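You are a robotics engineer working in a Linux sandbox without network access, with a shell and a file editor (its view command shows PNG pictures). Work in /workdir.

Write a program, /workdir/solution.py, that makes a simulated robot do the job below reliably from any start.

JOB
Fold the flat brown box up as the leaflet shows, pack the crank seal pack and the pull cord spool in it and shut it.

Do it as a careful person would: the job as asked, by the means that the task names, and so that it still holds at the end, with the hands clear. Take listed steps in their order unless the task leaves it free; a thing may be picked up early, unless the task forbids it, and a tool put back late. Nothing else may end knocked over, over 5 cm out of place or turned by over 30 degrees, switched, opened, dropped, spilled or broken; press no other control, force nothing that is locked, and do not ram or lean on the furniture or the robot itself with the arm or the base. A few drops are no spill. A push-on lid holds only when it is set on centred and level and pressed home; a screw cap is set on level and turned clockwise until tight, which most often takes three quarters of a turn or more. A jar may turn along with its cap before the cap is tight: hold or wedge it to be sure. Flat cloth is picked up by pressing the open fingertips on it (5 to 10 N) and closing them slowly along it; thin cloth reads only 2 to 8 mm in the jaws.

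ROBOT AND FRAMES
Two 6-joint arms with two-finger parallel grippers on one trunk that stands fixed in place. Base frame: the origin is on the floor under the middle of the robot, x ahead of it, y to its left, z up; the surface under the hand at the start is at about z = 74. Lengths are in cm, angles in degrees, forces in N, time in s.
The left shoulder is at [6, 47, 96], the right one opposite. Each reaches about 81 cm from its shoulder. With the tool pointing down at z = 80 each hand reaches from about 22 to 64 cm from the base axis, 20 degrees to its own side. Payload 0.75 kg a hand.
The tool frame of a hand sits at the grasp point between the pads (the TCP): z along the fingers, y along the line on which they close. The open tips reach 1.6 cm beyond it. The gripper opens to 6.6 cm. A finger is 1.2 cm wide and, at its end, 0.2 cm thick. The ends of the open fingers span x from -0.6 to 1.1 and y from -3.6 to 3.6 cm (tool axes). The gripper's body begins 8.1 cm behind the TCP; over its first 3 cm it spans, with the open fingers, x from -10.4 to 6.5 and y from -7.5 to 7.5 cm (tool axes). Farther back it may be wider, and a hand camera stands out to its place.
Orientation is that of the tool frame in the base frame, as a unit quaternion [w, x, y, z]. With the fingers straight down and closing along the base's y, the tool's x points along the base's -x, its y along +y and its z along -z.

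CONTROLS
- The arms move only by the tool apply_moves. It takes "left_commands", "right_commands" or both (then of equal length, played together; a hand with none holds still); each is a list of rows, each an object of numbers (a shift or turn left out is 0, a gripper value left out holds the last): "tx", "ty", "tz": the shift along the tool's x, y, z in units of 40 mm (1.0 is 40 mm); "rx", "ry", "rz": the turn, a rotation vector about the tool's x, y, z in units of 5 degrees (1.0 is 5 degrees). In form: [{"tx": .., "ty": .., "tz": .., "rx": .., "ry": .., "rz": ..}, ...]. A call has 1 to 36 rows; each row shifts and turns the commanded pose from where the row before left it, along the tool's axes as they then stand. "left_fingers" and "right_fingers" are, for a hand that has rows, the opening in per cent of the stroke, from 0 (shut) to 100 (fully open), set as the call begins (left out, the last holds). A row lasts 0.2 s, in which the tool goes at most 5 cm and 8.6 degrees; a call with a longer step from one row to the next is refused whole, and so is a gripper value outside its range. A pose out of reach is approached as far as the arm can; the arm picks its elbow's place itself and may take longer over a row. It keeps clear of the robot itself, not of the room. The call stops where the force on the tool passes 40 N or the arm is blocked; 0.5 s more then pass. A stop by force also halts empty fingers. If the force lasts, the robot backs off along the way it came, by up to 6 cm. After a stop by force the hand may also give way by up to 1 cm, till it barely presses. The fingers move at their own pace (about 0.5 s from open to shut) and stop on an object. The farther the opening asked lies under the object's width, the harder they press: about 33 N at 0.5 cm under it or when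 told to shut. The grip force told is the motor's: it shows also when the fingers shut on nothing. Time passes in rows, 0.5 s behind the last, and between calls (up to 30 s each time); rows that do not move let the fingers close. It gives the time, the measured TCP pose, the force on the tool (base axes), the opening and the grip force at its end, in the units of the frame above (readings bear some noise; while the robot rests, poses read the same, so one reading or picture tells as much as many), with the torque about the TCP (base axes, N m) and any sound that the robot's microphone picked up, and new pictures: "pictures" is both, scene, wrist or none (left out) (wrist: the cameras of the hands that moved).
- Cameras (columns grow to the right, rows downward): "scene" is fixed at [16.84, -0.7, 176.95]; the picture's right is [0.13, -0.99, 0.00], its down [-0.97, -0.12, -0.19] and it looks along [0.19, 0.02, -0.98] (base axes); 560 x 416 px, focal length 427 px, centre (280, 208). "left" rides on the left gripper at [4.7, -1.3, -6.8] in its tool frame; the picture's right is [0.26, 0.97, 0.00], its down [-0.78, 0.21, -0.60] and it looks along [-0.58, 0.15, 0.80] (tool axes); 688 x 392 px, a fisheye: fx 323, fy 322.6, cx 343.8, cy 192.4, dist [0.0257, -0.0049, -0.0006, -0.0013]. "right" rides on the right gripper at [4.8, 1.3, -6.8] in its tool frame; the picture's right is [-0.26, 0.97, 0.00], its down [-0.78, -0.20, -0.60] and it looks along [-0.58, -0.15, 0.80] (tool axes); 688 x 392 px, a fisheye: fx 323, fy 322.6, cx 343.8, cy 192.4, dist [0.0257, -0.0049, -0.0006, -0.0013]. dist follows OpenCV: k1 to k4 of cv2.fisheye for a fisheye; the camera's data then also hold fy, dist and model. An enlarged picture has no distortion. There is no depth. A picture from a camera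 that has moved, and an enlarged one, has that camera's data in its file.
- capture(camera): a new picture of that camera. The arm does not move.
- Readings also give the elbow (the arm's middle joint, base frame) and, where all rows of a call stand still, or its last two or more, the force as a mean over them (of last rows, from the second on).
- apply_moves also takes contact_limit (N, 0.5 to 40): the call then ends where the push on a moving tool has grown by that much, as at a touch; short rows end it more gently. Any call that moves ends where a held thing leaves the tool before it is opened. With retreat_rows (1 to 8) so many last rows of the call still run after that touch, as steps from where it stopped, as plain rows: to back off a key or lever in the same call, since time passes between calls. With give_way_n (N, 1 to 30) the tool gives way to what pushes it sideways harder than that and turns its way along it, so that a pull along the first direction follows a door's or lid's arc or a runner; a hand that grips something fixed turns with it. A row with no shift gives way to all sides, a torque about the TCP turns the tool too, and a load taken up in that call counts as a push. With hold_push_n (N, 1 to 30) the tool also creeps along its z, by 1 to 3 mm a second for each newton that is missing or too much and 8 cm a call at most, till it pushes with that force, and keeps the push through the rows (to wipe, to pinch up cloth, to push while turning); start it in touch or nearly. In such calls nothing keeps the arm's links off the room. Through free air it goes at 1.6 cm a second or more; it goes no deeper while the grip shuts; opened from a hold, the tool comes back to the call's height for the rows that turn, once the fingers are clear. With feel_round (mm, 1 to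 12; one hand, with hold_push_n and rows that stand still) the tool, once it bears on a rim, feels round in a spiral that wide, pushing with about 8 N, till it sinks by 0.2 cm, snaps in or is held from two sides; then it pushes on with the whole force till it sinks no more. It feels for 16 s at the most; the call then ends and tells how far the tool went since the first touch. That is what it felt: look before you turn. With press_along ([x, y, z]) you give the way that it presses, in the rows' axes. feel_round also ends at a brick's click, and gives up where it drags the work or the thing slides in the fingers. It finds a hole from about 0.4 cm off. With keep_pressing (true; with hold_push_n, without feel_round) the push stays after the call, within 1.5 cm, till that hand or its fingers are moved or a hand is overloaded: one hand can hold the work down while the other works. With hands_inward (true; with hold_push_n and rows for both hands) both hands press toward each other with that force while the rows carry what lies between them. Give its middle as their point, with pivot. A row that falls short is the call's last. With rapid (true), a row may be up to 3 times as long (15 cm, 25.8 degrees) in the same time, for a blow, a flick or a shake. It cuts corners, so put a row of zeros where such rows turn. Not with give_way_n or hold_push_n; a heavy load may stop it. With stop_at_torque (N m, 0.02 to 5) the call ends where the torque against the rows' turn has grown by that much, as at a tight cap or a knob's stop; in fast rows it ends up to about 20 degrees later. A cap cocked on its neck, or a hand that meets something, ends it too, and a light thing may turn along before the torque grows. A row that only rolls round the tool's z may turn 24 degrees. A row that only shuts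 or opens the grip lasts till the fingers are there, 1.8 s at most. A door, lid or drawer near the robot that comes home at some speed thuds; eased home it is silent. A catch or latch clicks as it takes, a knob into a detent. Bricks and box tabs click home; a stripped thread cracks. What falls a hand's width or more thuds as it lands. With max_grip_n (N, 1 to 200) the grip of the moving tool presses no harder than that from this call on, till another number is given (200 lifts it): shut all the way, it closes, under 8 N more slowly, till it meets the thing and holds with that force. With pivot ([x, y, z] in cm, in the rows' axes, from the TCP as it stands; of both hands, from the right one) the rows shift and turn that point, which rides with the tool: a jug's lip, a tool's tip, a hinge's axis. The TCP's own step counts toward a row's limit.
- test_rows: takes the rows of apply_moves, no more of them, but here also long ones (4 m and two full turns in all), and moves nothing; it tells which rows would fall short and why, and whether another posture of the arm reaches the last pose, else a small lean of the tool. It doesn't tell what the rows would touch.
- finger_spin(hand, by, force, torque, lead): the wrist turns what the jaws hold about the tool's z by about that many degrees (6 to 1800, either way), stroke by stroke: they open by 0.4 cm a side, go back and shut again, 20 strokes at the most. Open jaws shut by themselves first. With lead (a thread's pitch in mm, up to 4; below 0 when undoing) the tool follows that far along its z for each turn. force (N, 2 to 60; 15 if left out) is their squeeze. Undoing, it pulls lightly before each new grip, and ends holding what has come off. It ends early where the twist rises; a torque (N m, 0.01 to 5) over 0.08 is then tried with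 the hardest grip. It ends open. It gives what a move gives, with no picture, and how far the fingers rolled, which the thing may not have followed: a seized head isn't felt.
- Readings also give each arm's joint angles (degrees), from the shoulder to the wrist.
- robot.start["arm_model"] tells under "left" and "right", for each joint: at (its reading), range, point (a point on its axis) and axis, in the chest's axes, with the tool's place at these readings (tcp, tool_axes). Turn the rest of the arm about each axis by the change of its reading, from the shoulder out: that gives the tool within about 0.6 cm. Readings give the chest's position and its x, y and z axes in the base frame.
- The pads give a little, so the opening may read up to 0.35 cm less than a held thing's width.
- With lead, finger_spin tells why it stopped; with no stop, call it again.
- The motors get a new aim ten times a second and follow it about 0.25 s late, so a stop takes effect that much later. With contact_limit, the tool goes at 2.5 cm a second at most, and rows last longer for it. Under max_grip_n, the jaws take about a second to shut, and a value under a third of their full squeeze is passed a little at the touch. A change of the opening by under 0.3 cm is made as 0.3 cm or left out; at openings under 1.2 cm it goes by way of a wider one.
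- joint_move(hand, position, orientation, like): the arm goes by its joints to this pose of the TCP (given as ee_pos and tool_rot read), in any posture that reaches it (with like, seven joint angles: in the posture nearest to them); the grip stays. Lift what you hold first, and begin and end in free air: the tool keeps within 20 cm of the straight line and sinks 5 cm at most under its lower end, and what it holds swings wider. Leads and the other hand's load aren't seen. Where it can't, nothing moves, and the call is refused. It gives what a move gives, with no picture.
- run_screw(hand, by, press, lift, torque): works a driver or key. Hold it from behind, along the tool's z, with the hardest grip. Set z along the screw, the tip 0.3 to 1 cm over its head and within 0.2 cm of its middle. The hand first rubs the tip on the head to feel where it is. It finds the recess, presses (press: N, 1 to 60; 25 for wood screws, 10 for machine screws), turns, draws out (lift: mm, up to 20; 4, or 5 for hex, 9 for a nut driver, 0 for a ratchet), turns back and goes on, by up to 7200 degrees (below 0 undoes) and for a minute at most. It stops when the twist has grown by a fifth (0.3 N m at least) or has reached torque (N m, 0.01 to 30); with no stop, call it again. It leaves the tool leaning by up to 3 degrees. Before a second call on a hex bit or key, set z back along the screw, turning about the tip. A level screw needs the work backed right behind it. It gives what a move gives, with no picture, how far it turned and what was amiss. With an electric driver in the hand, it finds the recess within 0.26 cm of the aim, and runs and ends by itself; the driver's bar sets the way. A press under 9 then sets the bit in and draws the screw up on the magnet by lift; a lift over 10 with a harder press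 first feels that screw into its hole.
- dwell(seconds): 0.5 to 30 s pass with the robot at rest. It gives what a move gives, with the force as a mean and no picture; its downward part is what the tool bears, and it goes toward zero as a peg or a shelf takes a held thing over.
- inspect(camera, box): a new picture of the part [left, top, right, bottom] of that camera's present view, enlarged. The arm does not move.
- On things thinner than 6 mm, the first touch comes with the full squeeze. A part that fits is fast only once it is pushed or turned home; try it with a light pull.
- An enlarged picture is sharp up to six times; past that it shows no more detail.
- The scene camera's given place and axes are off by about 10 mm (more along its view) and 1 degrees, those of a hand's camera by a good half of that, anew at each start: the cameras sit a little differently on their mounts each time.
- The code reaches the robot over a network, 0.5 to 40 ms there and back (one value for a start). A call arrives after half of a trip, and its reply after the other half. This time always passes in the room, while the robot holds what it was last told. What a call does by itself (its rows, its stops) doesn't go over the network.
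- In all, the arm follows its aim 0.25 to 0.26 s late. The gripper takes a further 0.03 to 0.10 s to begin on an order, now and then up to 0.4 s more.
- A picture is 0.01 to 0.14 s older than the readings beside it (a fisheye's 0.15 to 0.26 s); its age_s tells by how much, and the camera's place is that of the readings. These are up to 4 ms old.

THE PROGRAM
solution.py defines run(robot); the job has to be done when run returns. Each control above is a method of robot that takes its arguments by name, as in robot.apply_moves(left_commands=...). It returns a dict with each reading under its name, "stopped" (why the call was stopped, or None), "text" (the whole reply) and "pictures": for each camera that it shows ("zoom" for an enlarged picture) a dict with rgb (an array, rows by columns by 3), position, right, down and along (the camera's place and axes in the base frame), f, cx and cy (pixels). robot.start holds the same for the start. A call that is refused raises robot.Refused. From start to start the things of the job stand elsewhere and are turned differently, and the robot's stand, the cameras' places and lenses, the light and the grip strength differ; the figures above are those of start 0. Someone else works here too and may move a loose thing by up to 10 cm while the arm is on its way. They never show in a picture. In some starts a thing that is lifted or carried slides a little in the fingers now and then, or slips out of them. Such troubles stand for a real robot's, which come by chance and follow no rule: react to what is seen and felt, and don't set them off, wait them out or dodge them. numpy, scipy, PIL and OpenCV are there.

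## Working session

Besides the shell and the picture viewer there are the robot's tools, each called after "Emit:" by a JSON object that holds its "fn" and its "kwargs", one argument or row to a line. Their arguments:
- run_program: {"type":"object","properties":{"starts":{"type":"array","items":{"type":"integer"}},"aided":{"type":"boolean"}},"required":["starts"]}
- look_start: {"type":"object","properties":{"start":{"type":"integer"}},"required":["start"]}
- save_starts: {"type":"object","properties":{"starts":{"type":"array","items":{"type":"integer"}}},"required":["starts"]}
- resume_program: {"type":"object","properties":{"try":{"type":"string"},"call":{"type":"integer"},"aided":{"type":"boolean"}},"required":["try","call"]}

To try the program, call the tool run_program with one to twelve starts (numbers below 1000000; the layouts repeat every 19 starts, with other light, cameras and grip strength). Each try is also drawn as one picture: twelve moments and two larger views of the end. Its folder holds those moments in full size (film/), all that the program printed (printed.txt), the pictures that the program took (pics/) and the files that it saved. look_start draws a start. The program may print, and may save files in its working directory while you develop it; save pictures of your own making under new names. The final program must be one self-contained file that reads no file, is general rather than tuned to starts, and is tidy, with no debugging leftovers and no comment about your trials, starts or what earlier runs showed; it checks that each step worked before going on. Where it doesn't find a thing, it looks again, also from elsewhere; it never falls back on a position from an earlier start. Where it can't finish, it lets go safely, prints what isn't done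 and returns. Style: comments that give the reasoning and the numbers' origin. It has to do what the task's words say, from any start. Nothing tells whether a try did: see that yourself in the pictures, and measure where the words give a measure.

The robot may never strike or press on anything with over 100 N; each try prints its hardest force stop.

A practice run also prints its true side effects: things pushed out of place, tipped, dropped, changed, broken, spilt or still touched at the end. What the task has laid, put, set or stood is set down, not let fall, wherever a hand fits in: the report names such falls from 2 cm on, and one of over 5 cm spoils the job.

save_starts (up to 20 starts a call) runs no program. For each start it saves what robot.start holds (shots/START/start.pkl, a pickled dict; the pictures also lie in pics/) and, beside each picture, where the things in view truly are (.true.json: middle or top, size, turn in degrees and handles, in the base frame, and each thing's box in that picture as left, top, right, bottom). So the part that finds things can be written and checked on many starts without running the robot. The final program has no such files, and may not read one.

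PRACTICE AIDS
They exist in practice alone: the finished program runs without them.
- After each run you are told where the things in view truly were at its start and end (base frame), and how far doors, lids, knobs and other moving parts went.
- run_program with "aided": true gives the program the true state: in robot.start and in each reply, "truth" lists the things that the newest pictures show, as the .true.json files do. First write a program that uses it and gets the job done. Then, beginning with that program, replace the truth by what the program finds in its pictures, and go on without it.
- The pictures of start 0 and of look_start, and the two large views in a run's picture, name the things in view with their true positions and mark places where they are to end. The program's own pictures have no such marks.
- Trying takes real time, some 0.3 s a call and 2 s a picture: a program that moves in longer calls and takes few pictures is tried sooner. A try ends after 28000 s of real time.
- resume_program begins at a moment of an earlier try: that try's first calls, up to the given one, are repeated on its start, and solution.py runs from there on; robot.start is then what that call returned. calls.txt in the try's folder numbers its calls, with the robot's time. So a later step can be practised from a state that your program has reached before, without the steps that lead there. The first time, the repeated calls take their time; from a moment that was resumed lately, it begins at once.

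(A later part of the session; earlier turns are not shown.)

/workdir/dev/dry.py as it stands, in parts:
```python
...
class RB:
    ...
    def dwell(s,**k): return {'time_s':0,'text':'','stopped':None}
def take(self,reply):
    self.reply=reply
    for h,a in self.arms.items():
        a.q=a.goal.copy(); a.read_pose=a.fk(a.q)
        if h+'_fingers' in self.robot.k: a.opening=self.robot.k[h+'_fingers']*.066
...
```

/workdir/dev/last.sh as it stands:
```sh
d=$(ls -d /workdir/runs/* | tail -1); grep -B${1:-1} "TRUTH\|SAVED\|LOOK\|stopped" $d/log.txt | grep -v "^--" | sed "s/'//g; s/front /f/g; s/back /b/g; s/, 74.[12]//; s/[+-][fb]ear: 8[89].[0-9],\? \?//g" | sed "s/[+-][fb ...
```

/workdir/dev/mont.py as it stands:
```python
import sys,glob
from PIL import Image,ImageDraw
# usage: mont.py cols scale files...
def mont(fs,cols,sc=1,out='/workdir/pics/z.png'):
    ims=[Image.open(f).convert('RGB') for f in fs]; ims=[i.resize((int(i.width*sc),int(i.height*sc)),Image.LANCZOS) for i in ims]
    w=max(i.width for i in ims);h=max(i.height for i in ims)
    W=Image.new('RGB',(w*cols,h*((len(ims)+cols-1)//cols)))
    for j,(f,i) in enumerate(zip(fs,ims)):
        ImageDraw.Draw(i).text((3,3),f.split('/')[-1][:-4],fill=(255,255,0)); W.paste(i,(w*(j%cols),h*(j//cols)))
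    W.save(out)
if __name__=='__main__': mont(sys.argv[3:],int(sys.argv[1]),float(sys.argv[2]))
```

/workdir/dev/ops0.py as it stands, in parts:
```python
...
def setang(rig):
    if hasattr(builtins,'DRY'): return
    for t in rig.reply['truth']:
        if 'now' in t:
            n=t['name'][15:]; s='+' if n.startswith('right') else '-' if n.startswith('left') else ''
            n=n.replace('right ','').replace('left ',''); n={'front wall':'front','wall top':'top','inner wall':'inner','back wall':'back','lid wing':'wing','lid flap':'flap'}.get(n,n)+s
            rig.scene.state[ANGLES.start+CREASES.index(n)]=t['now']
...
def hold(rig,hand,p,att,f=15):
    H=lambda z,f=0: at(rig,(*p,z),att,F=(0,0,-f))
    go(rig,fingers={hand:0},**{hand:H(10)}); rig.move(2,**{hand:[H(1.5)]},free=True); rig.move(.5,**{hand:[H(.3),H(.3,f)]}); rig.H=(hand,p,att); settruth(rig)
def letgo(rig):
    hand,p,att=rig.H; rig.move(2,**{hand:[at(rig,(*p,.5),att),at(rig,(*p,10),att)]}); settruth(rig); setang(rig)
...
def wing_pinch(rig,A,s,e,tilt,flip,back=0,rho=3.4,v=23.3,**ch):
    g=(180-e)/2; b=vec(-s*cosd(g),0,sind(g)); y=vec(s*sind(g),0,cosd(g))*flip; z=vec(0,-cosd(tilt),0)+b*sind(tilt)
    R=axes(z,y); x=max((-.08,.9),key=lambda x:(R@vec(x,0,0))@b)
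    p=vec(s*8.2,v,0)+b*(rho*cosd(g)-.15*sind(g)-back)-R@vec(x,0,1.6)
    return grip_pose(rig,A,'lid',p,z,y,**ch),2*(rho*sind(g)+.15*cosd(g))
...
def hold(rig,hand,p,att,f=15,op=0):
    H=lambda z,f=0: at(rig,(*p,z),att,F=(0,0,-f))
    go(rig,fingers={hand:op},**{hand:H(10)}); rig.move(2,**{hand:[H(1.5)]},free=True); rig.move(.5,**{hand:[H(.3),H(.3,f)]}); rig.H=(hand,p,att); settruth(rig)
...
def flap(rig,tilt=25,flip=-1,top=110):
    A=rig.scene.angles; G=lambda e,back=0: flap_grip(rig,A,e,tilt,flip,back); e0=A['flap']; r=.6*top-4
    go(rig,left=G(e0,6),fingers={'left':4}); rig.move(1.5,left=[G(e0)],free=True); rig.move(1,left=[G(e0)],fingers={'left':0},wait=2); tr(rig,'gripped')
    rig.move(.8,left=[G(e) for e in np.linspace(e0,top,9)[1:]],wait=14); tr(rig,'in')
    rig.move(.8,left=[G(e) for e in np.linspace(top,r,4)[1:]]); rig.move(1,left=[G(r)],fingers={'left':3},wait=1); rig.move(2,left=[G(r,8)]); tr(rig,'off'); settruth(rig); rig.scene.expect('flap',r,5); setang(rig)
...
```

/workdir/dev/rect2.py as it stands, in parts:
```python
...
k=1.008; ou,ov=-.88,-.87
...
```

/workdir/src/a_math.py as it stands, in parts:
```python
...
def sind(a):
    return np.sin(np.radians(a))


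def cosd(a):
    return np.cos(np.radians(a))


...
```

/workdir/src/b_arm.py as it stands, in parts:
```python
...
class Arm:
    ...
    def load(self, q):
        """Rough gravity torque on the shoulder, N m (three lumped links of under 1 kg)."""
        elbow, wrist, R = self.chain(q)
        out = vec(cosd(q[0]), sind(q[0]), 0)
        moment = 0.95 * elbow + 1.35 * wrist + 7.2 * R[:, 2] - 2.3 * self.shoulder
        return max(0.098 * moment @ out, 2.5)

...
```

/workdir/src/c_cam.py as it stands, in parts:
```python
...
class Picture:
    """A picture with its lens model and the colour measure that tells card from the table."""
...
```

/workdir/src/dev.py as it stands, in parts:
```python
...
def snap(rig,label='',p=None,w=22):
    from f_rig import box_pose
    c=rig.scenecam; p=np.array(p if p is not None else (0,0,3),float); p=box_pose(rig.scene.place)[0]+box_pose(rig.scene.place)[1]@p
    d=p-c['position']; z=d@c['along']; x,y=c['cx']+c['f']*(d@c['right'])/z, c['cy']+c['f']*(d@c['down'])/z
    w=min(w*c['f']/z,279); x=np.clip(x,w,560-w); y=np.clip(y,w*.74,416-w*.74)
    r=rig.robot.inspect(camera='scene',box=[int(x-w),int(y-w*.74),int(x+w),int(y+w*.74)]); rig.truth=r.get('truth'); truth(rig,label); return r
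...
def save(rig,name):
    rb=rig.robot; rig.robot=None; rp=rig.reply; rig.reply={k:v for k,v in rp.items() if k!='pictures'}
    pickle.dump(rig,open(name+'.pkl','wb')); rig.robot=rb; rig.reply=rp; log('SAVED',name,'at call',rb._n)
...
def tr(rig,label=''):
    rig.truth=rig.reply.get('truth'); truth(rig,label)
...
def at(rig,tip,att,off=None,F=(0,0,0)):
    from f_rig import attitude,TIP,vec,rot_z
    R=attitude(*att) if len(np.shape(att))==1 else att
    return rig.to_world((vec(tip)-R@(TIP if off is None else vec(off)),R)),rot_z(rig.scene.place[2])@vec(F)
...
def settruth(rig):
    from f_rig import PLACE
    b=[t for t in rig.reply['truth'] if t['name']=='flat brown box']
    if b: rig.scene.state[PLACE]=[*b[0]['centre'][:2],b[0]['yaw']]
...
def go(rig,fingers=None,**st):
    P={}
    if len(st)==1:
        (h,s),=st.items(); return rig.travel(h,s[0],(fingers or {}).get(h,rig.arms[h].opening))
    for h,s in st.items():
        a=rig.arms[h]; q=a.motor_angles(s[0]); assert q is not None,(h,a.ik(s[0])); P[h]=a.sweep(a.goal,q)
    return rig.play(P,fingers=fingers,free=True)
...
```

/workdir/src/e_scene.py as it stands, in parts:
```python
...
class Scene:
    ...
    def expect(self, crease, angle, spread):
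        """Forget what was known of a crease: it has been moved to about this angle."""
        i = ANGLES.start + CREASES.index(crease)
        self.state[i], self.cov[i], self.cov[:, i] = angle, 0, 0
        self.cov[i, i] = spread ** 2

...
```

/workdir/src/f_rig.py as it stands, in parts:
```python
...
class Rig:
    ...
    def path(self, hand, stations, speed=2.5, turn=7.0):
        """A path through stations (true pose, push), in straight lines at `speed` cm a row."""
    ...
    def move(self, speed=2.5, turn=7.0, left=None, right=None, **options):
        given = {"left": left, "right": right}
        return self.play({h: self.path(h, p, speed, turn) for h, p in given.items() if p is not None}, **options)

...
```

```bash
cd /workdir
cat >> dev/ops0.py <<'E'
def wing2(rig,s,t2,f2,e0=100,end=166):
    nm='wing'+'+-'[s<0]; A=rig.scene.angles; P=lambda e,back=0,v=23.3: wing_pinch(rig,A,s,e,t2,f2,back,v=v,rho=4.1)
    go(rig,left=P(e0,4,28)[0],fingers={'left':6.6}); rig.move(1.2,left=[P(e0,4)[0],P(e0,1)[0]],free=True); rig.move(.6,left=[P(e0)[0]]); tr(rig,'ready')
    for e in np.linspace(e0,end,4)[1:]: rig.move(.8,left=[P(e)[0]],fingers={'left':P(e)[1]},wait=1 if e<end else 16); tr(rig,round(e))
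    rig.move(1,left=[P(110)[0]],fingers={'left':6.6}); rig.move(1.5,left=[P(100,3)[0],P(100,4,29)[0]]); tr(rig,'off'); settruth(rig); rig.scene.expect(nm,90,5); setang(rig)
def shut(rig,lean=48):
    A=rig.scene.angles; al=(0,-lean,0); o=(.41,-3.43,1.6); ar=(0,50,90)
    L=lambda p,F=(0,0,0): at(rig,(0,*p),al,o,F=F)
    Rr=lambda p,F=(0,0,0): at(rig,(0,*p),ar,F=F)
    up=lambda a,r: vec(7.65,.15)+r*vec(cosd(a),sind(a))+.15*vec(sind(a),-cosd(a))
    lid=lambda ph,h: vec(7.65,5.94)+h*vec(-cosd(ph),sind(ph))+.15*vec(sind(ph),cosd(ph))
    def fl(ph,f,rho=3.2,out=.25): return lid(ph,14.31)-.15*vec(sind(ph),cosd(ph))+rho*vec(-cosd(ph-f),sind(ph-f))+out*vec(sind(ph-f),cosd(ph-f))
    N=lambda ph,f=6: -f*vec(0,sind(ph),cosd(ph))
    go(rig,right=Rr((-11,7)),fingers={'right':0}); rig.move(1,right=[Rr((-8.0,4.3))],free=True)
    a0=A['back']+A['lid']*.7
    go(rig,left=L(up(a0-14,24)),fingers={'left':6.6}); rig.move(1.2,left=[L(up(a0-12,18))],free=True); tr(rig,'under')
    rig.move(1.2,left=[L(up(a,r)) for a,r in ((a0,18),(55,17),(70,14.5),(82,12),(90,10.7))]); tr(rig,'up')
    for phs in ((75,60),(50,40),(34,28)): rig.move(.4,left=[L(lid(p,4.9),N(p)) for p in phs]); tr(rig,phs)
    snap(rig,p=(0,0,6),w=16); save(rig,'half')
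    f0=A['flap']
    rig.move(1.5,right=[Rr((-12,6)),Rr(fl(28,f0,out=2)+(-3,0)),Rr(fl(28,f0,out=1.5))]); tr(rig,'ready')
    Lp=lambda ph,f=6: L((3.35,lid(ph,4.3/cosd(ph))[1]),N(ph,f))
    for ph,f in ((28,f0),(28,75),(28,90),(27,108),(23,108),(19,108),(16,104)):
        rig.move(.5,right=[Rr(fl(ph,f),(0,3*(f>80),0))],left=[Lp(ph)]); tr(rig,(ph,f))
    rig.move(1,right=[Rr((-12,9))]); tr(rig,'away')
    for ph in (8,0): rig.move(.3,left=[Lp(ph,12)]); tr(rig,ph)
    P=lambda z,f=0: at(rig,(0,-5.5,z),(0,25,90),F=(0,0,-f))
    rig.move(1,right=[P(10),P(7)]); rig.move(.4,right=[P(6.1,10)],wait=10); tr(rig,'pressed'); save(rig,'pressed')
    rig.move(1,left=[L((6,10)),L((10,16))]); tr(rig,'left off')
    rig.move(1,right=[P(6.2),P(12)]); tr(rig,'off'); rig.take(rig.robot.dwell(seconds=10)); snap(rig,p=(0,0,6),w=16)
E
cat > solution.py <<'E'
import sys
sys.path.insert(0,'/workdir/dev')
from ops0 import *
def run(robot):
    rig=load(robot,'046_start1/w2')
    wing2(rig,-1,12,-1); wing2(rig,1,15,-1)
    letgo(rig); hold(rig,'right',(0,-1.5),(0,25,90),22,6.6)
    flap(rig,top=105)
    go(rig,left=at(rig,(0,36,22),(0,-30,0)))
    letgo(rig); save(rig,'open'); shut(rig); save(rig,'e')
E
time python3 dev/dry.py
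```

```text
dry ok
real	0m2.081s
user	0m1.953s
sys	0m0.124s
```

Emit:
{"fn": "resume_program", "kwargs": {
  "try": "046_start1",
  "call": 244,
  "aided": true
}}

```text
start 1: the program ran to its end; ended at 671 s after 55 calls; force stops 0; side effects: none; picture: runs/048_start1/film.png
truly, at the start (base frame, cm): flat brown box middle [32.0, 11.5, 74.1], turned 2.0 degrees; crank seal pack middle [30.2, -30.9, 74.9], turned -1.0 degrees; flat brown box inside top [32.0, 11.6, 74.3], turned 2.0 degrees; pull cord spool middle [34.4, -18.1, 75.0], turned -73.0 degrees; flat brown box front wall middle [32.4, 0.9, 74.1], turned to -0.0 degrees (shut 90.0, open 0.0); flat brown box wall top middle [32.4, -2.3, 74.1], turned to -0.0 degrees (shut 90.0, open 0.0); flat brown box left front ear middle [20.8, 0.9, 74.1], turned to -0.0 degrees (shut 90.0, open 0.0); flat brown box left side middle [20.5, 11.1, 74.1], turned to -0.0 degrees (shut 90.0, open 0.0); flat brown box inner wall middle [32.5, -5.5, 74.1], turned to -0.0 degrees (shut 90.0, open 0.0); flat brown box right front ear middle [43.9, 1.5, 74.1], turned to -0.0 degrees (shut 90.0, open 0.0); flat brown box right side middle [43.6, 11.8, 74.1], turned to -0.0 degrees (shut 90.0, open 0.0); flat brown box back wall middle [31.7, 22.0, 74.1], turned to -0.0 degrees (shut 90.0, open 0.0); flat brown box left back ear middle [20.2, 21.4, 74.1], turned to 0.0 degrees (shut 90.0, open 0.0); flat brown box right back ear middle [43.3, 22.1, 74.1], turned to 0.0 degrees (shut 90.0, open 0.0); flat brown box lid middle [31.4, 32.1, 74.1], turned to 0.0 degrees (shut 90.0, open 0.0); flat brown box left lid wing middle [21.0, 32.1, 74.1], turned to 0.0 degrees (shut 90.0, open 0.0)
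truly, at the end (base frame, cm): flat brown box middle [36.6, 1.5, 74.1], turned 0.0 degrees; crank seal pack middle [30.2, -30.9, 74.9], turned -1.0 degrees; pull cord spool middle [45.6, -29.6, 75.0], turned -73.0 degrees; flat brown box wall top middle [36.6, -5.9, 80.0], turned to 87.7 degrees (shut 90.0, open 0.0); flat brown box lid middle [36.6, 2.2, 79.6], turned to 94.7 degrees (shut 90.0, open 0.0); flat brown box inner wall middle [36.6, -5.5, 77.1], turned to 92.7 degrees (shut 90.0, open 0.0); flat brown box front wall middle [36.6, -6.2, 77.1], turned to 89.6 degrees (shut 90.0, open 0.0); flat brown box lid flap middle [36.6, -5.1, 76.8], turned to 83.9 degrees (shut 90.0, open 0.0); flat brown box right front ear middle [42.3, -5.8, 77.1], turned to 89.6 degrees (shut 90.0, open 0.0); flat brown box left front ear middle [30.9, -5.9, 77.1], turned to 89.6 degrees (shut 90.0, open 0.0); flat brown box back wall middle [36.6, 9.3, 77.1], turned to 88.0 degrees (shut 90.0, open 0.0); flat brown box right lid wing middle [44.6, 2.0, 77.4], turned to 93.4 degrees (shut 90.0, open 0.0); flat brown box left lid wing middle [28.5, 1.9, 77.4], turned to 93.5 degrees (shut 90.0, open 0.0); flat brown box right side middle [45.2, 1.5, 77.1], turned to 89.8 degrees (shut 90.0, open 0.0); flat brown box left side middle [27.9, 1.5, 77.1], turned to 89.7 degrees (shut 90.0, open 0.0); leaflet middle [72.4, 20.3, 87.3], turned -99.0 degrees
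truly, parts that move: flat brown box front wall turns from 90 (shut) to 0 (open) degrees: -0 at the start, -0 to 90.4 on the way, 89.6 at the end; flat brown box wall top turns from 90 (shut) to 0 (open) degrees: -0 at the start, -0 to 87.7 on the way, 87.7 at the end; flat brown box left front ear turns from 90 (shut) to 0 (open) degrees: -0 at the start, -0 to 90.7 on the way, 89.6 at the end; flat brown box left side turns from 90 (shut) to 0 (open) degrees: -0 at the start, -0 to 89.7 on the way, 89.7 at the end; flat brown box inner wall turns from 90 (shut) to 0 (open) degrees: -0 at the start, -0 to 95.9 on the way, 92.7 at the end; flat brown box right front ear turns from 90 (shut) to 0 (open) degrees: -0 at the start, -0 to 90 on the way, 89.6 at the end; flat brown box right side turns from 90 (shut) to 0 (open) degrees: -0 at the start, -0 to 89.9 on the way, 89.8 at the end; flat brown box back wall turns from 90 (shut) to 0 (open) degrees: -0 at the start, -0 to 90.4 on the way, 88 at the end
```

```bash
cd /workdir; sh dev/last.sh 1 240 | grep -v "^#[0-9] \|^#1[0-9] "; ls runs/048_start1/pics
```

```text
TRUTH ready ([36.7, 1.5], 1.0, 0) {-lid wing: 87.1, lid flap: 17.0, lid: -0.9, bwall: 33.3, }
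TRUTH 122 ([36.7, 1.5], 1.0, 0) {-lid wing: 117.3, lid flap: 16.9, bwall: 35.2, }
TRUTH 144 ([36.8, 1.5], 1.0, 0) {-lid wing: 138.1, lid flap: 16.9, lid: -0.8, bwall: 32.9, }
TRUTH 166 ([36.8, 1.4], 1.0, 0) {-lid wing: 165.0, lid flap: 12.3, lid: -1.7, bwall: 33.8, }
TRUTH off ([36.8, 1.4], 1.0, 0) {bwall: 31.8, lid flap: 12.4, -lid wing: 94.9}
TRUTH ready ([36.8, 1.4], 1.0, 0) {+lid wing: 91.2, lid flap: 12.4, lid: -1.8, bwall: 33.5, }
TRUTH 122 ([36.8, 1.4], 1.0, 0) {+lid wing: 120.6, lid flap: 12.4, lid: -1.5, bwall: 32.8, }
TRUTH 144 ([36.7, 1.4], 1.0, 0) {+lid wing: 137.6, lid flap: 12.4, lid: -1.5, bwall: 31.7, }
TRUTH 166 ([36.7, 1.4], 1.0, 0) {+lid wing: 163.5, lid flap: 12.4, lid: -1.4, bwall: 31.9, }
TRUTH off ([36.7, 1.4], 1.0, 0) {bwall: 29.9, lid flap: 12.4, +lid wing: 94.5}
#24 t601.2 L[-0.   28.37 12.78] e[-0.07  0.04 -0.25] F[-4  2  1] o0.2
TRUTH gripped ([36.8, 1.5], 1.0, 0) {lid flap: 14.2, bwall: 29.7, lid: -1.8}
#25 t607.8 L[-0.   22.23 13.03] e[-0.15 -0.25  0.15] F[-7  8  2] o0.2
TRUTH in ([36.8, 1.4], 0.0, 0) {lid flap: 103.0, lid: 1.4, -lid wing: 94.8, +lid wing: 94.5, }
#28 t612.6 L[-3.38 25.59 21.47] e[ 0.09 -0.18  0.04] F[ 0  0 -5] o3.0
TRUTH off ([36.8, 1.4], 0.0, 0) {lid flap: 56.6, bwall: 30.3, -lid wing: 94.8}
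#30 t617.9 R[-0.  -1.5 10. ] e[ 0.01 -0.05 -0.27] F[ 0 -1 -5] o6.6
SAVED open at call 30
#34 t624.8 L[-0.   27.09  3.09] e[-0.04 -0.21 -0.02] F[-5  1  4] o6.6
TRUTH under ([36.8, 1.4], 0.0, 1) {lid flap: 56.6, +lid wing: 94.5, -lid wing: 94.8, }
#35 t629.5 L[-0.  10.1  8.3] e[0.12 0.19 0.24] F[-6  4  2] o6.6
TRUTH up ([36.8, 1.5], 0.0, 0) {lid: 3.8, bwall: 87.9, +lid wing: 94.4, -lid wing: 94.8, }
#36 t631.6 L[-0.    7.63  7.71] e[-0.12 -0.12  0.25] F[-3  7  4] o6.6
TRUTH (75, 60) ([36.8, 1.4], 1.0, 0) {lid: 28.3, bwall: 90.4, +lid wing: 94.4, -lid wing: 94.8, }
#37 t633.4 L[-0.    6.29  6.65] e[-0.09 -0.15  0.23] F[-4  5  6] o6.6
TRUTH (50, 40) ([36.8, 1.4], 1.0, 0) {bwall: 90.4, lid: 48.5, lid flap: 56.0, +lid wing: 94.4, -lid wing: 94.8}
#38 t634.7 L[-0.    5.69  5.82] e[-0.12  0.    0.21] F[-4  4  5] o6.6
TRUTH (34, 28) ([36.7, 1.5], 1.0, 0) {bwall: 90.4, lid: 60.6, lid flap: 56.0, +lid wing: 94.4, -lid wing: 94.8}
TRUTH  ([36.7, 1.5], 1.0, 0) {bwall: 90.4, lid: 60.7, lid flap: 56.0, +lid wing: 94.4, -lid wing: 94.8, }
SAVED half at call 39
#40 t637.5 R[-0.   -8.51 12.44] e[ 0.01 -0.06 -0.1 ] F[-4 -4  3] o0.0
TRUTH ready ([36.7, 1.5], 1.0, 0) {lid flap: 56.0, bwall: 90.4, lid: 61.8, +lid wing: 94.4, -lid wing: 94.8, }
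#41 t638.7 L[-0.    5.65  5.81] e[-0.12 -0.05  0.02] F[-2  3  4] o6.6 R[-0.   -7.91 11.34] e[ 0.03 -0.01 -0.09] F[-4 -5  2] o0.0
TRUTH (28, np.float64(56.6)) ([36.7, 1.5], 1.0, 0) {lid flap: 56.0, bwall: 90.4, lid: 63.5, +lid wing: 94.4, -lid wing: 94.8, }
#42 t639.8 L[-0.    5.65  5.81] e[-0.14 -0.03 -0.05] F[-3  3  4] o6.6 R[-0.   -7.35 10.49] e[ 0.06 -0.09 -0.06] F[-4 -5  3] o0.0
TRUTH (28, 75) ([36.7, 1.5], 1.0, 0) {lid flap: 64.9, bwall: 90.4, lid: 63.9, +lid wing: 94.4, -lid wing: 94.8, }
#43 t640.8 L[-0.    5.65  5.81] e[-0.12 -0.05 -0.03] F[-4  5  4] o6.6 R[-0.   -6.71  9.95] e[ 0.08 -0.04  0.09] F[-5 -6  2] o0.0
TRUTH (28, 90) ([36.7, 1.5], 1.0, 0) {lid flap: 79.7, bwall: 90.4, lid: 63.9, +lid wing: 94.4, -lid wing: 94.8, }
#44 t641.9 L[-0.    5.65  5.71] e[-0.08  0.04 -0.14] F[-3  5  4] o6.6 R[-0.   -5.85  9.31] e[ 0.31 -0.11  0.11] F[ -4 -10   4] o0.0
TRUTH (27, 108) ([36.8, 1.5], 1.0, 0) {lid flap: 91.3, bwall: 85.8, lid: 72.6, +lid wing: 94.4, -lid wing: 94.7, }
#45 t642.8 L[-0.    5.65  5.35] e[-0.03  0.02  0.06] F[-4  5  8] o6.6 R[-0.   -6.05  8.36] e[0.27 0.01 0.2 ] F[ 0 -4  4] o0.0
TRUTH (23, 108) ([36.8, 1.5], 1.0, 0) {lid flap: 97.5, bwall: 86.0, lid: 73.9, +lid wing: 94.1, -lid wing: 94.5, }
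#46 t643.8 L[-0.    5.65  5.01] e[-0.02  0.17 -0.12] F[-3  5  6] o6.6 R[-0.   -6.19  7.4 ] e[0.29 0.01 0.08] F[ 2 -2  3] o0.0
TRUTH (19, 108) ([36.8, 1.6, 74.3], 1.0, 1) {lid flap: 94.4, bwall: 86.8, lid: 79.9, +lid wing: 93.6, -lid wing: 93.8, }
#47 t644.7 L[-0.    5.65  4.77] e[-0.03  0.18 -0.08] F[-4  5  7] o6.6 R[-0.   -6.47  6.69] e[0.25 0.12 0.18] F[1 0 2] o0.0
TRUTH (16, 104) ([36.8, 1.7], 1.0, 0) {lid flap: 94.2, bwall: 86.9, lid: 81.0, +lid wing: 93.6, -lid wing: 93.7, }
#48 t646.5 R[ -0. -12.   9.] e[0.21 0.04 0.06] F[ 5  3 -4] o0.0
TRUTH away ([36.8, 1.7], 0.0, 0) {bwall: 86.9, lid: 81.0, lid flap: 94.2, +lid wing: 93.6, -lid wing: 93.7, }
#49 t647.6 L[-0.    5.65  4.14] e[-0.26  0.35 -0.62] F[ 2 -3  6] o6.6
TRUTH 8 ([36.5, 2.0], 1.0, 0) {bwall: 88.0, lid: 94.7, +lid wing: 93.5, -lid wing: 93.5, lid flap: 85.1, }
#50 t648.7 L[-0.    5.65  3.54] e[-0.23  0.33 -0.06] F[-3  4 16] o6.6
TRUTH 0 ([36.6, 2.0], 0.0, 0) {bwall: 88.0, lid: 94.6, +lid wing: 93.5, -lid wing: 93.5, lid flap: 85.2, }
#52 t654.6 R[-0.  -5.5  6.1] e[-0.1  -0.18 -0.05] F[-1 -1 14] o0.0
TRUTH pressed ([36.6, 1.9], 0.0, 0) {bwall: 88.0, lid flap: 85.0, lid: 94.7, +lid wing: 93.5, -lid wing: 93.5, }
SAVED pressed at call 52
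#53 t657.8 L[-0.   12.3  13.45] e[0.15 0.02 0.29] F[ 6 -4 -2] o6.6
TRUTH left off ([36.6, 1.5], 0.0, 0) {lid flap: 83.9, lid: 94.7, -lid wing: 93.5, +lid wing: 93.4, bwall: 88.0, }
#54 t660.3 R[-0.  -5.5 12. ] e[ 0.01 -0.09 -0.07] F[-1  0 -4] o0.0
TRUTH off ([36.6, 1.5], 0.0, 0) {lid: 94.7, lid flap: 83.9, bwall: 88.0, -lid wing: 93.5, +lid wing: 93.4, }
TRUTH  ([36.6, 1.5], 0.0, 0) {lid: 94.7, lid flap: 83.9, bwall: 88.0, +lid wing: 93.4, -lid wing: 93.5}
SAVED e at call 56
301_zoom.json
301_zoom.png
341_zoom.json
341_zoom.png
359_zoom.json
359_zoom.png
```

```bash
cd /workdir; grep -c heard runs/048_start1/log.txt; python3 dev/mont.py 2 1 runs/048_start1/pics/341_zoom.png runs/048_start1/pics/359_zoom.png
```

```text
0
```

View /workdir/pics/z.png

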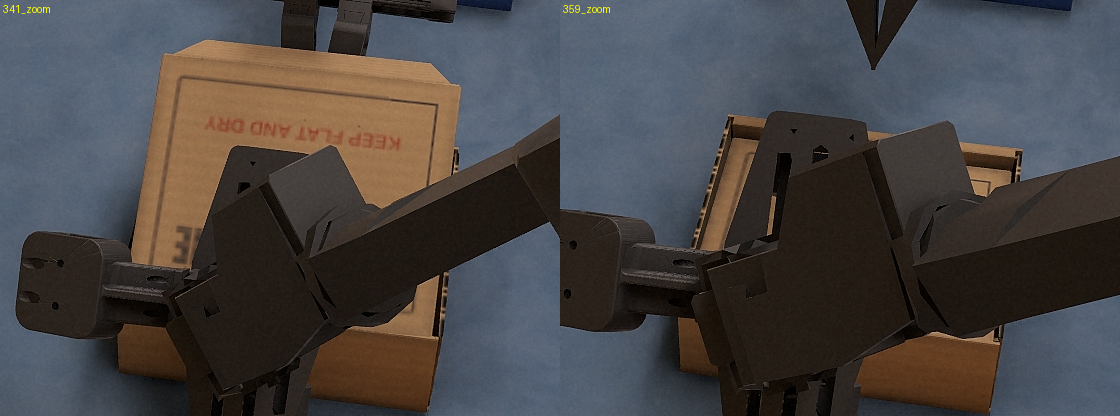

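```bash
cd /workdir
cat runs/007_start1/solution.py; ls shots/0 shots/0/pics; python3 dev/mont.py 5 0.7 $(for i in $(seq 0 18); do ls shots/$i/pics/*scene.png; done)
```

```text
import sys
sys.path.insert(0,'/workdir/src')
import dev
from f_rig import *
def run(robot):
    rig=Rig(robot); sc=rig.scene; rig.scenecam={k:v for k,v in robot.start['pictures']['scene'].items() if k!='rgb'}
    v=View('scene',robot.start['pictures']['scene']); s,x=find_blank([(v.picture,v.picture.pose)]); sc.state[PLACE]=x; log(s,x)
    for h in HANDS: log(sc.learn_mount(View(h,robot.start['pictures'][h],rig.arms[h])))
    log(sc.update([v],(12,7,4,2.5)),sc.place)
    prior=(sc.state.copy(),sc.cov.copy()); allv=[]
    cx=float(np.clip(sc.place[0],32,40)); cy=sc.place[1]+5
    # dx, dy (outward), z, lean toward +x, lean inward, roll
    for k,(dx,dy,z,lx,ly,ro) in enumerate([(-4,16,92,0,0,-60),(-2,13,86,25,35,-75),(0,13,85,-15,15,-10),(-2,14,84,20,0,-130),(-4,13,83,35,20,-30)]):
        P={}
        for h,a in rig.arms.items():
            s=a.side; R=rot((-s*ly,-lx,0))@rot_z(s*ro)@DOWN
            q=a.motor_angles((vec(cx+dx,cy+s*dy,z),R)); log(h,q)
            if q is not None: P[h]=a.sweep(a.goal,q)
        rig.play(P,free=True)
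        vs=rig.views(*P); t=time.time(); ok=sc.update(vs,(40,30,20,12,7,4,2.5) if k<2 else (20,12,7,4,2.5)); allv+=vs
        log(ok,sc.place,sum(sc.fitting.values()),sum(sc.due.values()),time.time()-t,'\n',sc.state[:13],sc.state[13:26],[v.slack for v in vs])
        for v in vs: overlay(sc,v,f'{k}{v.camera}')
    first=sc.state.copy(); sc.state,sc.cov=prior; sc.update(allv,(4,2.5),(first,))
    log(sc.place,'\n',sc.state[:13],sc.state[13:26],'\n',np.sqrt(np.diag(sc.cov)),'\n',np.array([v.slack for v in allv]),[a.lag for a in rig.arms.values()])
    save(rig,'cal')
shots/0:
pics
start.pkl

shots/0/pics:
000_left.json
000_left.png
000_left.true.json
000_right.json
000_right.png
000_right.true.json
000_scene.json
000_scene.png
000_scene.true.json
```

View /workdir/pics/z.png

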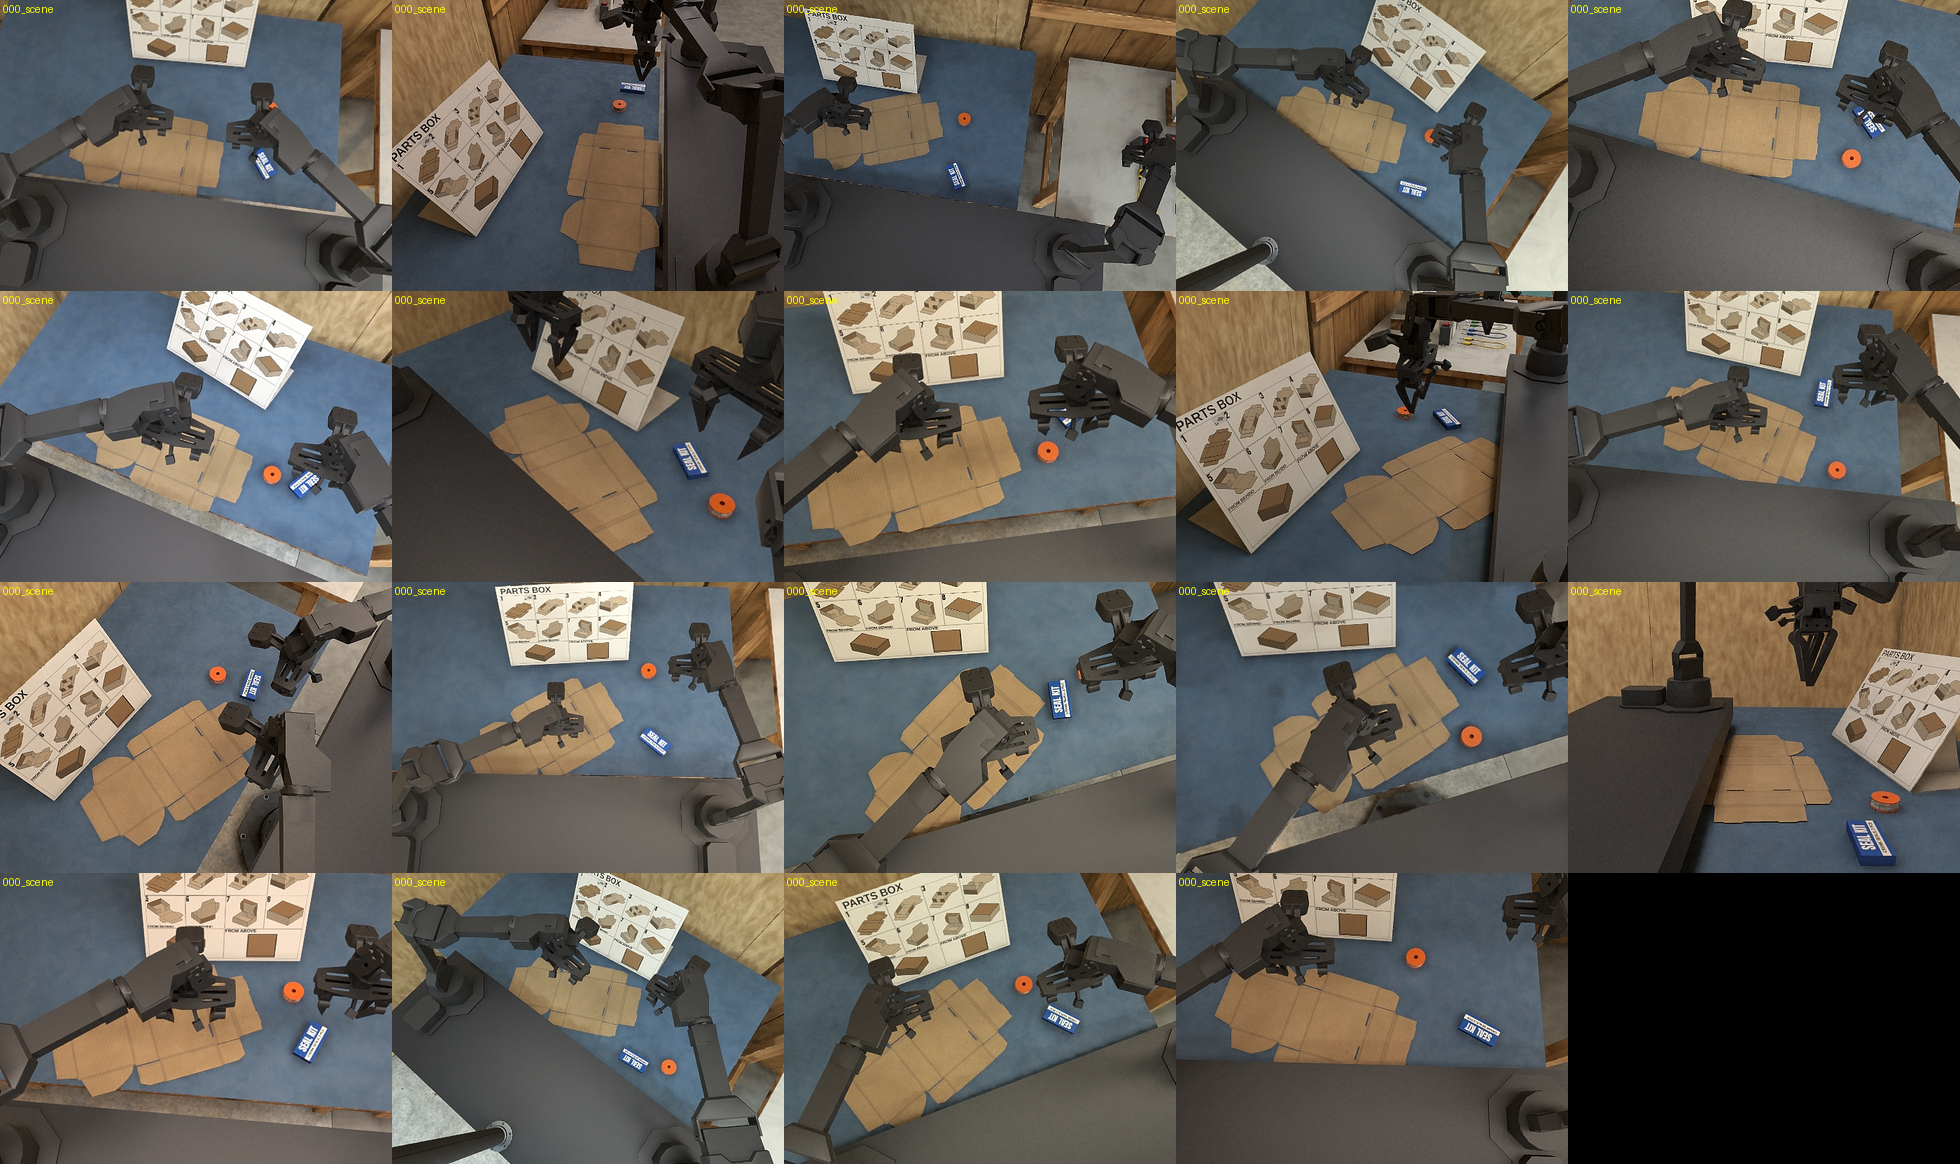

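```bash
cd /workdir; cat > dev/lay.py <<'E'
import json,glob,pickle,numpy as np
def truth(i):
    T={}
    for f in glob.glob(f'/workdir/shots/{i}/pics/*.true.json'):
        d=json.load(open(f)); d=d if isinstance(d,list) else d.get('things',d)
        for t in d: T[t['name']]=t
    return T
def start(i): return pickle.load(open(f'/workdir/shots/{i}/start.pkl','rb'))
if __name__=='__main__':
  for i in range(19):
    T=truth(i); s=start(i)
    if i==0: print({k:v for k,v in T.items() if k in('leaflet','crank seal pack','pull cord spool')})
    f=lambda n:(T[n]['centre'],T[n].get('yaw')) if n in T else None
    print(i,f('flat brown box'),'L',f('leaflet'),T.get('leaflet',{}).get('size'),'P',f('crank seal pack'),'S',f('pull cord spool'),np.round(s['left_ee_pos']),np.round(s['right_ee_pos']),[k for k in T if not k.startswith(('flat','leaf','crank','pull'))])
E
python3 dev/lay.py | sed 's/, 74.1//; s/, 74.9//; s/, 75.0//'; cat dev/rect2.py
```

```text
{'crank seal pack': {'name': 'crank seal pack', 'centre': [32.3, -23.6], 'size': [10.0, 5.0, 1.8], 'yaw': -144.0, 'tilt': 0, 'foot_top_z': [74.0, 75.8], 'box': [17, -66, 124, 61]}, 'pull cord spool': {'name': 'pull cord spool', 'centre': [52.4, -24.4], 'size': [5.2, 5.2, 2.0], 'yaw': -159.0, 'tilt': 0, 'foot_top_z': [74.0, 76.0], 'box': [52, 113, 87, 154]}}
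0 ([31.1, 10.9], -3.0) L None None P ([32.3, -23.6], -144.0) S ([52.4, -24.4], -159.0) [ 33.  13. 104.] [ 32. -14. 104.] []
1 ([32.0, 11.5], 2.0) L None None P ([30.2, -30.9], -1.0) S ([34.4, -18.1], -73.0) [ 28.   6. 107.] [ 35. -23. 107.] []
2 ([44.1, 25.6], 21.0) L None None P ([28.1, -4.4], 32.0) S ([52.5, -3.3], 89.0) [ 34.  29. 101.] [ 38. -64.  96.] []
3 ([30.8, 4.0], 22.0) L None None P ([26.7, -27.8], 113.0) S ([47.9, -21.7], 159.0) [35.  7. 99.] [ 41. -28.  97.] []
4 ([33.0, 7.2], 9.0) L None None P ([44.0, -25.8], 48.0) S ([31.3, -23.2], 32.0) [ 34.  11. 105.] [ 37. -19.  98.] []
5 ([37.3, 10.1], -1.0) L None None P ([42.9, -27.1], 149.0) S ([41.2, -16.9], -87.0) [ 28.   7. 107.] [ 35. -23. 103.] []
6 ([28.7, 2.8], -16.0) L None None P ([52.1, -11.7], 59.0) S ([45.9, -24.3], 31.0) [ 28.   8. 106.] [ 32. -27. 106.] []
7 ([39.4, 12.2], 11.0) L None None P ([49.7, -25.6], -62.0) S ([38.9, -16.1], 154.0) [ 33.  13. 104.] [ 33. -13. 105.] []
8 ([28.1, 8.7], -37.0) L ([68.4, 24.4, 87.3], -102.0) [42.0, 19.3, 26.5] P ([34.2, -18.2], -53.0) S ([47.6, -17.6], 134.0) [38. 17. 99.] [ 27. -12. 108.] []
9 ([34.0, -1.9], -17.0) L None None P ([52.0, -24.9], -6.0) S ([25.4, -29.8], -65.0) [29.  1. 95.] [ 35. -28. 104.] []
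10 ([47.7, 7.9], -23.0) L None None P ([43.1, -22.4], 102.0) S ([54.1, -19.8], 163.0) [ 28.   9. 107.] [ 33. -14. 102.] []
11 ([35.0, 1.1], 30.0) L None None P ([30.7, -30.8], -128.0) S ([56.2, -28.8], -178.0) [29.  1. 94.] [ 44. -36. 101.] []
12 ([38.0, 4.9], 31.0) L None None P ([41.0, -20.0], -10.0) S ([46.1, -29.5], -60.0) [ 29.   3. 106.] [ 36. -22. 106.] []
13 ([42.2, 2.8], 15.0) L None None P ([49.2, -23.1], -154.0) S ([30.8, -18.2], -35.0) [ 34.   9. 102.] [ 35. -23. 105.] []
14 ([26.8, 15.3], 3.0) L ([62.8, 30.6, 87.3], -77.0) [42.0, 19.3, 26.5] P ([44.5, -11.4], 90.0) S ([51.0, 2.1], 105.0) [ 37.  27. 100.] [ 34.  -9. 101.] []
15 ([42.8, 15.9], 21.0) L None None P ([39.6, -17.5], -28.0) S ([53.0, -13.1], 128.0) [ 33.  12. 102.] [ 38. -17.  98.] []
16 ([36.3, 8.7], 24.0) L None None P ([26.2, -19.9], 95.0) S ([31.7, -31.3], -26.0) [ 28.   9. 106.] [ 37. -19. 103.] []
17 ([37.0, 15.9], 20.0) L None None P ([30.3, -18.8], 41.0) S ([44.1, -12.3], -17.0) [39. 22. 97.] [ 32. -15. 102.] []
18 ([28.3, -0.2], -16.0) L ([64.2, 6.3, 87.3], -93.0) [42.0, 19.3, 26.5] P ([28.8, -37.7], 62.0) S ([48.5, -20.9], -107.0) [35.  5. 99.] [ 43. -41. 102.] []
import sys;sys.path.insert(0,'dev')
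import rect as r, numpy as np, cv2
k=1.008; ou,ov=-.88,-.87
r.C=r.C+ou*r.U+ov*r.V; r.U=r.U*k; r.V=r.V*k
im=r.rect(np.zeros(6)); S=30
cv2.imwrite('pics/rect1.png',im)
m=((im[...,2].astype(int)-im[...,0])>25).astype('u1')
cs,h=cv2.findContours(m,cv2.RETR_CCOMP,cv2.CHAIN_APPROX_NONE)
for c in cs:
    if len(c)>100:
        p=cv2.approxPolyDP(c,2.0,True)[:,0]/S+[-22,-16]
        if len(c)>2000 or len(p)<9: print([(float(round(b,2)),float(round(a,2))) for a,b in p])
for v in range(-22,35): cv2.line(im,((v+22)*S,0),((v+22)*S,8 if v%5 else 20),(255,255,255))
for u in range(-16,16): cv2.line(im,(0,(u+16)*S),(8 if u%5 else 20,(u+16)*S),(255,255,255))
cv2.imwrite('pics/z.png',im)
```

```bash
cd /workdir; cat > dev/c1.py <<'E'
import sys; sys.path[:0]=['/workdir/dev','/workdir/src']
from lay import *; from f_rig import *
for i in range(19):
    T=truth(i); s=start(i); out=[]
    for c in ('scene','left','right'):
        P=Picture(s['pictures'][c]); w=P.warmth; L=P.light; og=(P.rgb[...,0]-P.rgb[...,1])/(L+30)
        tb=(w<-.05)&(L>110); m=np.median(w[tb]); Lt=np.median(L[tb])
        cd=(w>.11)&(L>200); wh=(np.abs(w)<.09)&(L>1.4*Lt)
        out.append('%s t %.2f[%.2f %.2f] L%3d deep %.2f or %.2f card %.2f/%.2f wh %.2f/%.1f'%(c[0],m,*np.percentile(w[tb],(3,90)),Lt,np.sort(w.ravel())[40],np.sort(og.ravel())[-30],np.median(w[cd]),np.median(og[cd]),np.median(w[wh]) if wh.any() else 0,np.median(L[wh])/Lt if wh.any() else 0))
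    print(i,' | '.join(out).replace('0.','.'))
E
python3 dev/c1.py; python3 dev/mont.py 4 0.6 $(for i in 0 2 6 10 14 18; do ls shots/$i/pics/*left.png shots/$i/pics/*right.png; done)
```

```text
0 s t -.10[-.12 -.08] L276 deep -.32 or .26 card .16/.07 wh .04/2.2 | l t -.10[-.12 -.09] L294 deep -.36 or .32 card .16/.07 wh .04/2.2 | r t -.09[-.10 -.07] L262 deep -.36 or .39 card .18/.08 wh .05/2.0
1 s t -.08[-.09 -.07] L215 deep -.30 or .28 card .19/.10 wh .06/2.1 | l t -.09[-.11 -.08] L262 deep -.36 or .43 card .18/.08 wh .05/2.1 | r t -.13[-.14 -.12] L231 deep -.36 or .31 card .14/.06 wh .01/2.0
2 s t -.12[-.14 -.10] L219 deep -.36 or .33 card .16/.07 wh .02/2.0 | l t -.14[-.16 -.12] L282 deep -.16 or .31 card .12/.04 wh .01/2.2 | r t -.12[-.27 -.09] L218 deep -.32 or .48 card .24/.10 wh .02/1.9
3 s t -.11[-.13 -.09] L266 deep -.30 or .28 card .15/.06 wh .03/2.1 | l t -.10[-.11 -.09] L291 deep -.12 or .37 card .16/.06 wh .04/2.3 | r t -.11[-.12 -.10] L274 deep -.13 or .42 card .16/.07 wh .04/1.9
4 s t -.09[-.11 -.08] L307 deep -.34 or .27 card .16/.07 wh .04/2.1 | l t -.10[-.12 -.09] L255 deep -.34 or .15 card .16/.07 wh .04/2.3 | r t -.07[-.09 -.06] L332 deep -.33 or .43 card .19/.09 wh .07/1.9
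5 s t -.14[-.15 -.12] L370 deep -.37 or .28 card .12/.05 wh .01/1.9 | l t -.16[-.17 -.14] L350 deep -.39 or .32 card .13/.05 wh -.01/1.9 | r t -.14[-.16 -.13] L315 deep -.42 or .34 card .12/.05 wh -.00/1.8
6 s t -.08[-.10 -.07] L240 deep -.31 or .39 card .18/.08 wh .06/2.0 | l t -.09[-.10 -.07] L251 deep -.11 or .33 card .17/.07 wh .05/2.3 | r t -.09[-.11 -.08] L272 deep -.31 or .40 card .17/.08 wh .05/1.9
7 s t -.07[-.08 -.06] L319 deep -.23 or .31 card .19/.08 wh .07/1.9 | l t -.06[-.08 -.05] L297 deep -.28 or .42 card .20/.09 wh .06/2.1 | r t -.07[-.08 -.06] L347 deep -.30 or .40 card .19/.09 wh .06/1.9
8 s t -.09[-.11 -.06] L221 deep -.30 or .32 card .18/.08 wh .05/2.1 | l t -.07[-.08 -.06] L273 deep -.31 or .40 card .19/.09 wh .08/2.1 | r t -.08[-.10 -.06] L287 deep -.37 or .36 card .18/.08 wh .05/1.9
9 s t -.09[-.10 -.07] L283 deep -.28 or .29 card .17/.07 wh .05/2.1 | l t -.09[-.10 -.07] L253 deep -.28 or .11 card .18/.08 wh .06/2.2 | r t -.09[-.10 -.08] L290 deep -.31 or .35 card .18/.08 wh .05/1.9
10 s t -.07[-.09 -.06] L285 deep -.31 or .33 card .19/.09 wh .07/2.0 | l t -.08[-.10 -.07] L259 deep -.34 or .16 card .18/.09 wh .06/2.1 | r t -.09[-.11 -.08] L289 deep -.38 or .44 card .17/.08 wh .05/1.9
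11 s t -.09[-.11 -.07] L309 deep -.34 or .32 card .17/.08 wh .04/2.1 | l t -.06[-.16 -.05] L293 deep -.33 or .18 card .20/.10 wh .08/2.0 | r t -.09[-.10 -.08] L318 deep -.11 or .36 card .18/.08 wh .05/1.9
12 s t -.07[-.08 -.06] L313 deep -.35 or .16 card .18/.08 wh .07/2.0 | l t -.08[-.09 -.06] L274 deep -.35 or .30 card .18/.08 wh .06/2.1 | r t -.06[-.08 -.05] L286 deep -.33 or .41 card .20/.09 wh .07/1.9
13 s t -.10[-.12 -.08] L265 deep -.38 or .30 card .15/.06 wh .05/2.0 | l t -.09[-.11 -.07] L258 deep -.34 or .15 card .16/.07 wh .06/2.0 | r t -.11[-.13 -.09] L299 deep -.35 or .34 card .16/.07 wh .03/1.9
14 s t -.09[-.26 -.07] L253 deep -.31 or .32 card .19/.09 wh .05/2.1 | l t -.06[-.08 -.05] L253 deep -.29 or .43 card .20/.11 wh .08/2.3 | r t -.07[-.09 -.06] L266 deep -.31 or .36 card .19/.09 wh .07/2.0
15 s t -.07[-.09 -.06] L306 deep -.36 or .33 card .19/.10 wh .07/2.1 | l t -.10[-.12 -.09] L264 deep -.37 or .32 card .16/.07 wh .04/2.3 | r t -.12[-.17 -.11] L260 deep -.41 or .40 card .15/.07 wh .02/2.0
16 s t -.11[-.14 -.09] L292 deep -.35 or .27 card .14/.05 wh .01/2.0 | l t -.10[-.12 -.07] L277 deep -.30 or .30 card .16/.07 wh .04/2.3 | r t -.13[-.14 -.11] L281 deep -.15 or .39 card .13/.04 wh .01/1.9
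17 s t -.07[-.09 -.06] L278 deep -.31 or .31 card .18/.07 wh .06/2.2 | l t -.07[-.09 -.06] L273 deep -.10 or .38 card .18/.07 wh .06/2.4 | r t -.07[-.10 -.06] L330 deep -.34 or .39 card .19/.08 wh .06/2.0
18 s t -.07[-.08 -.06] L253 deep -.36 or .35 card .19/.09 wh .07/2.0 | l t -.07[-.09 -.06] L239 deep -.09 or .42 card .19/.09 wh .07/2.3 | r t -.07[-.08 -.06] L256 deep -.17 or .46 card .20/.09 wh .07/2.0
```

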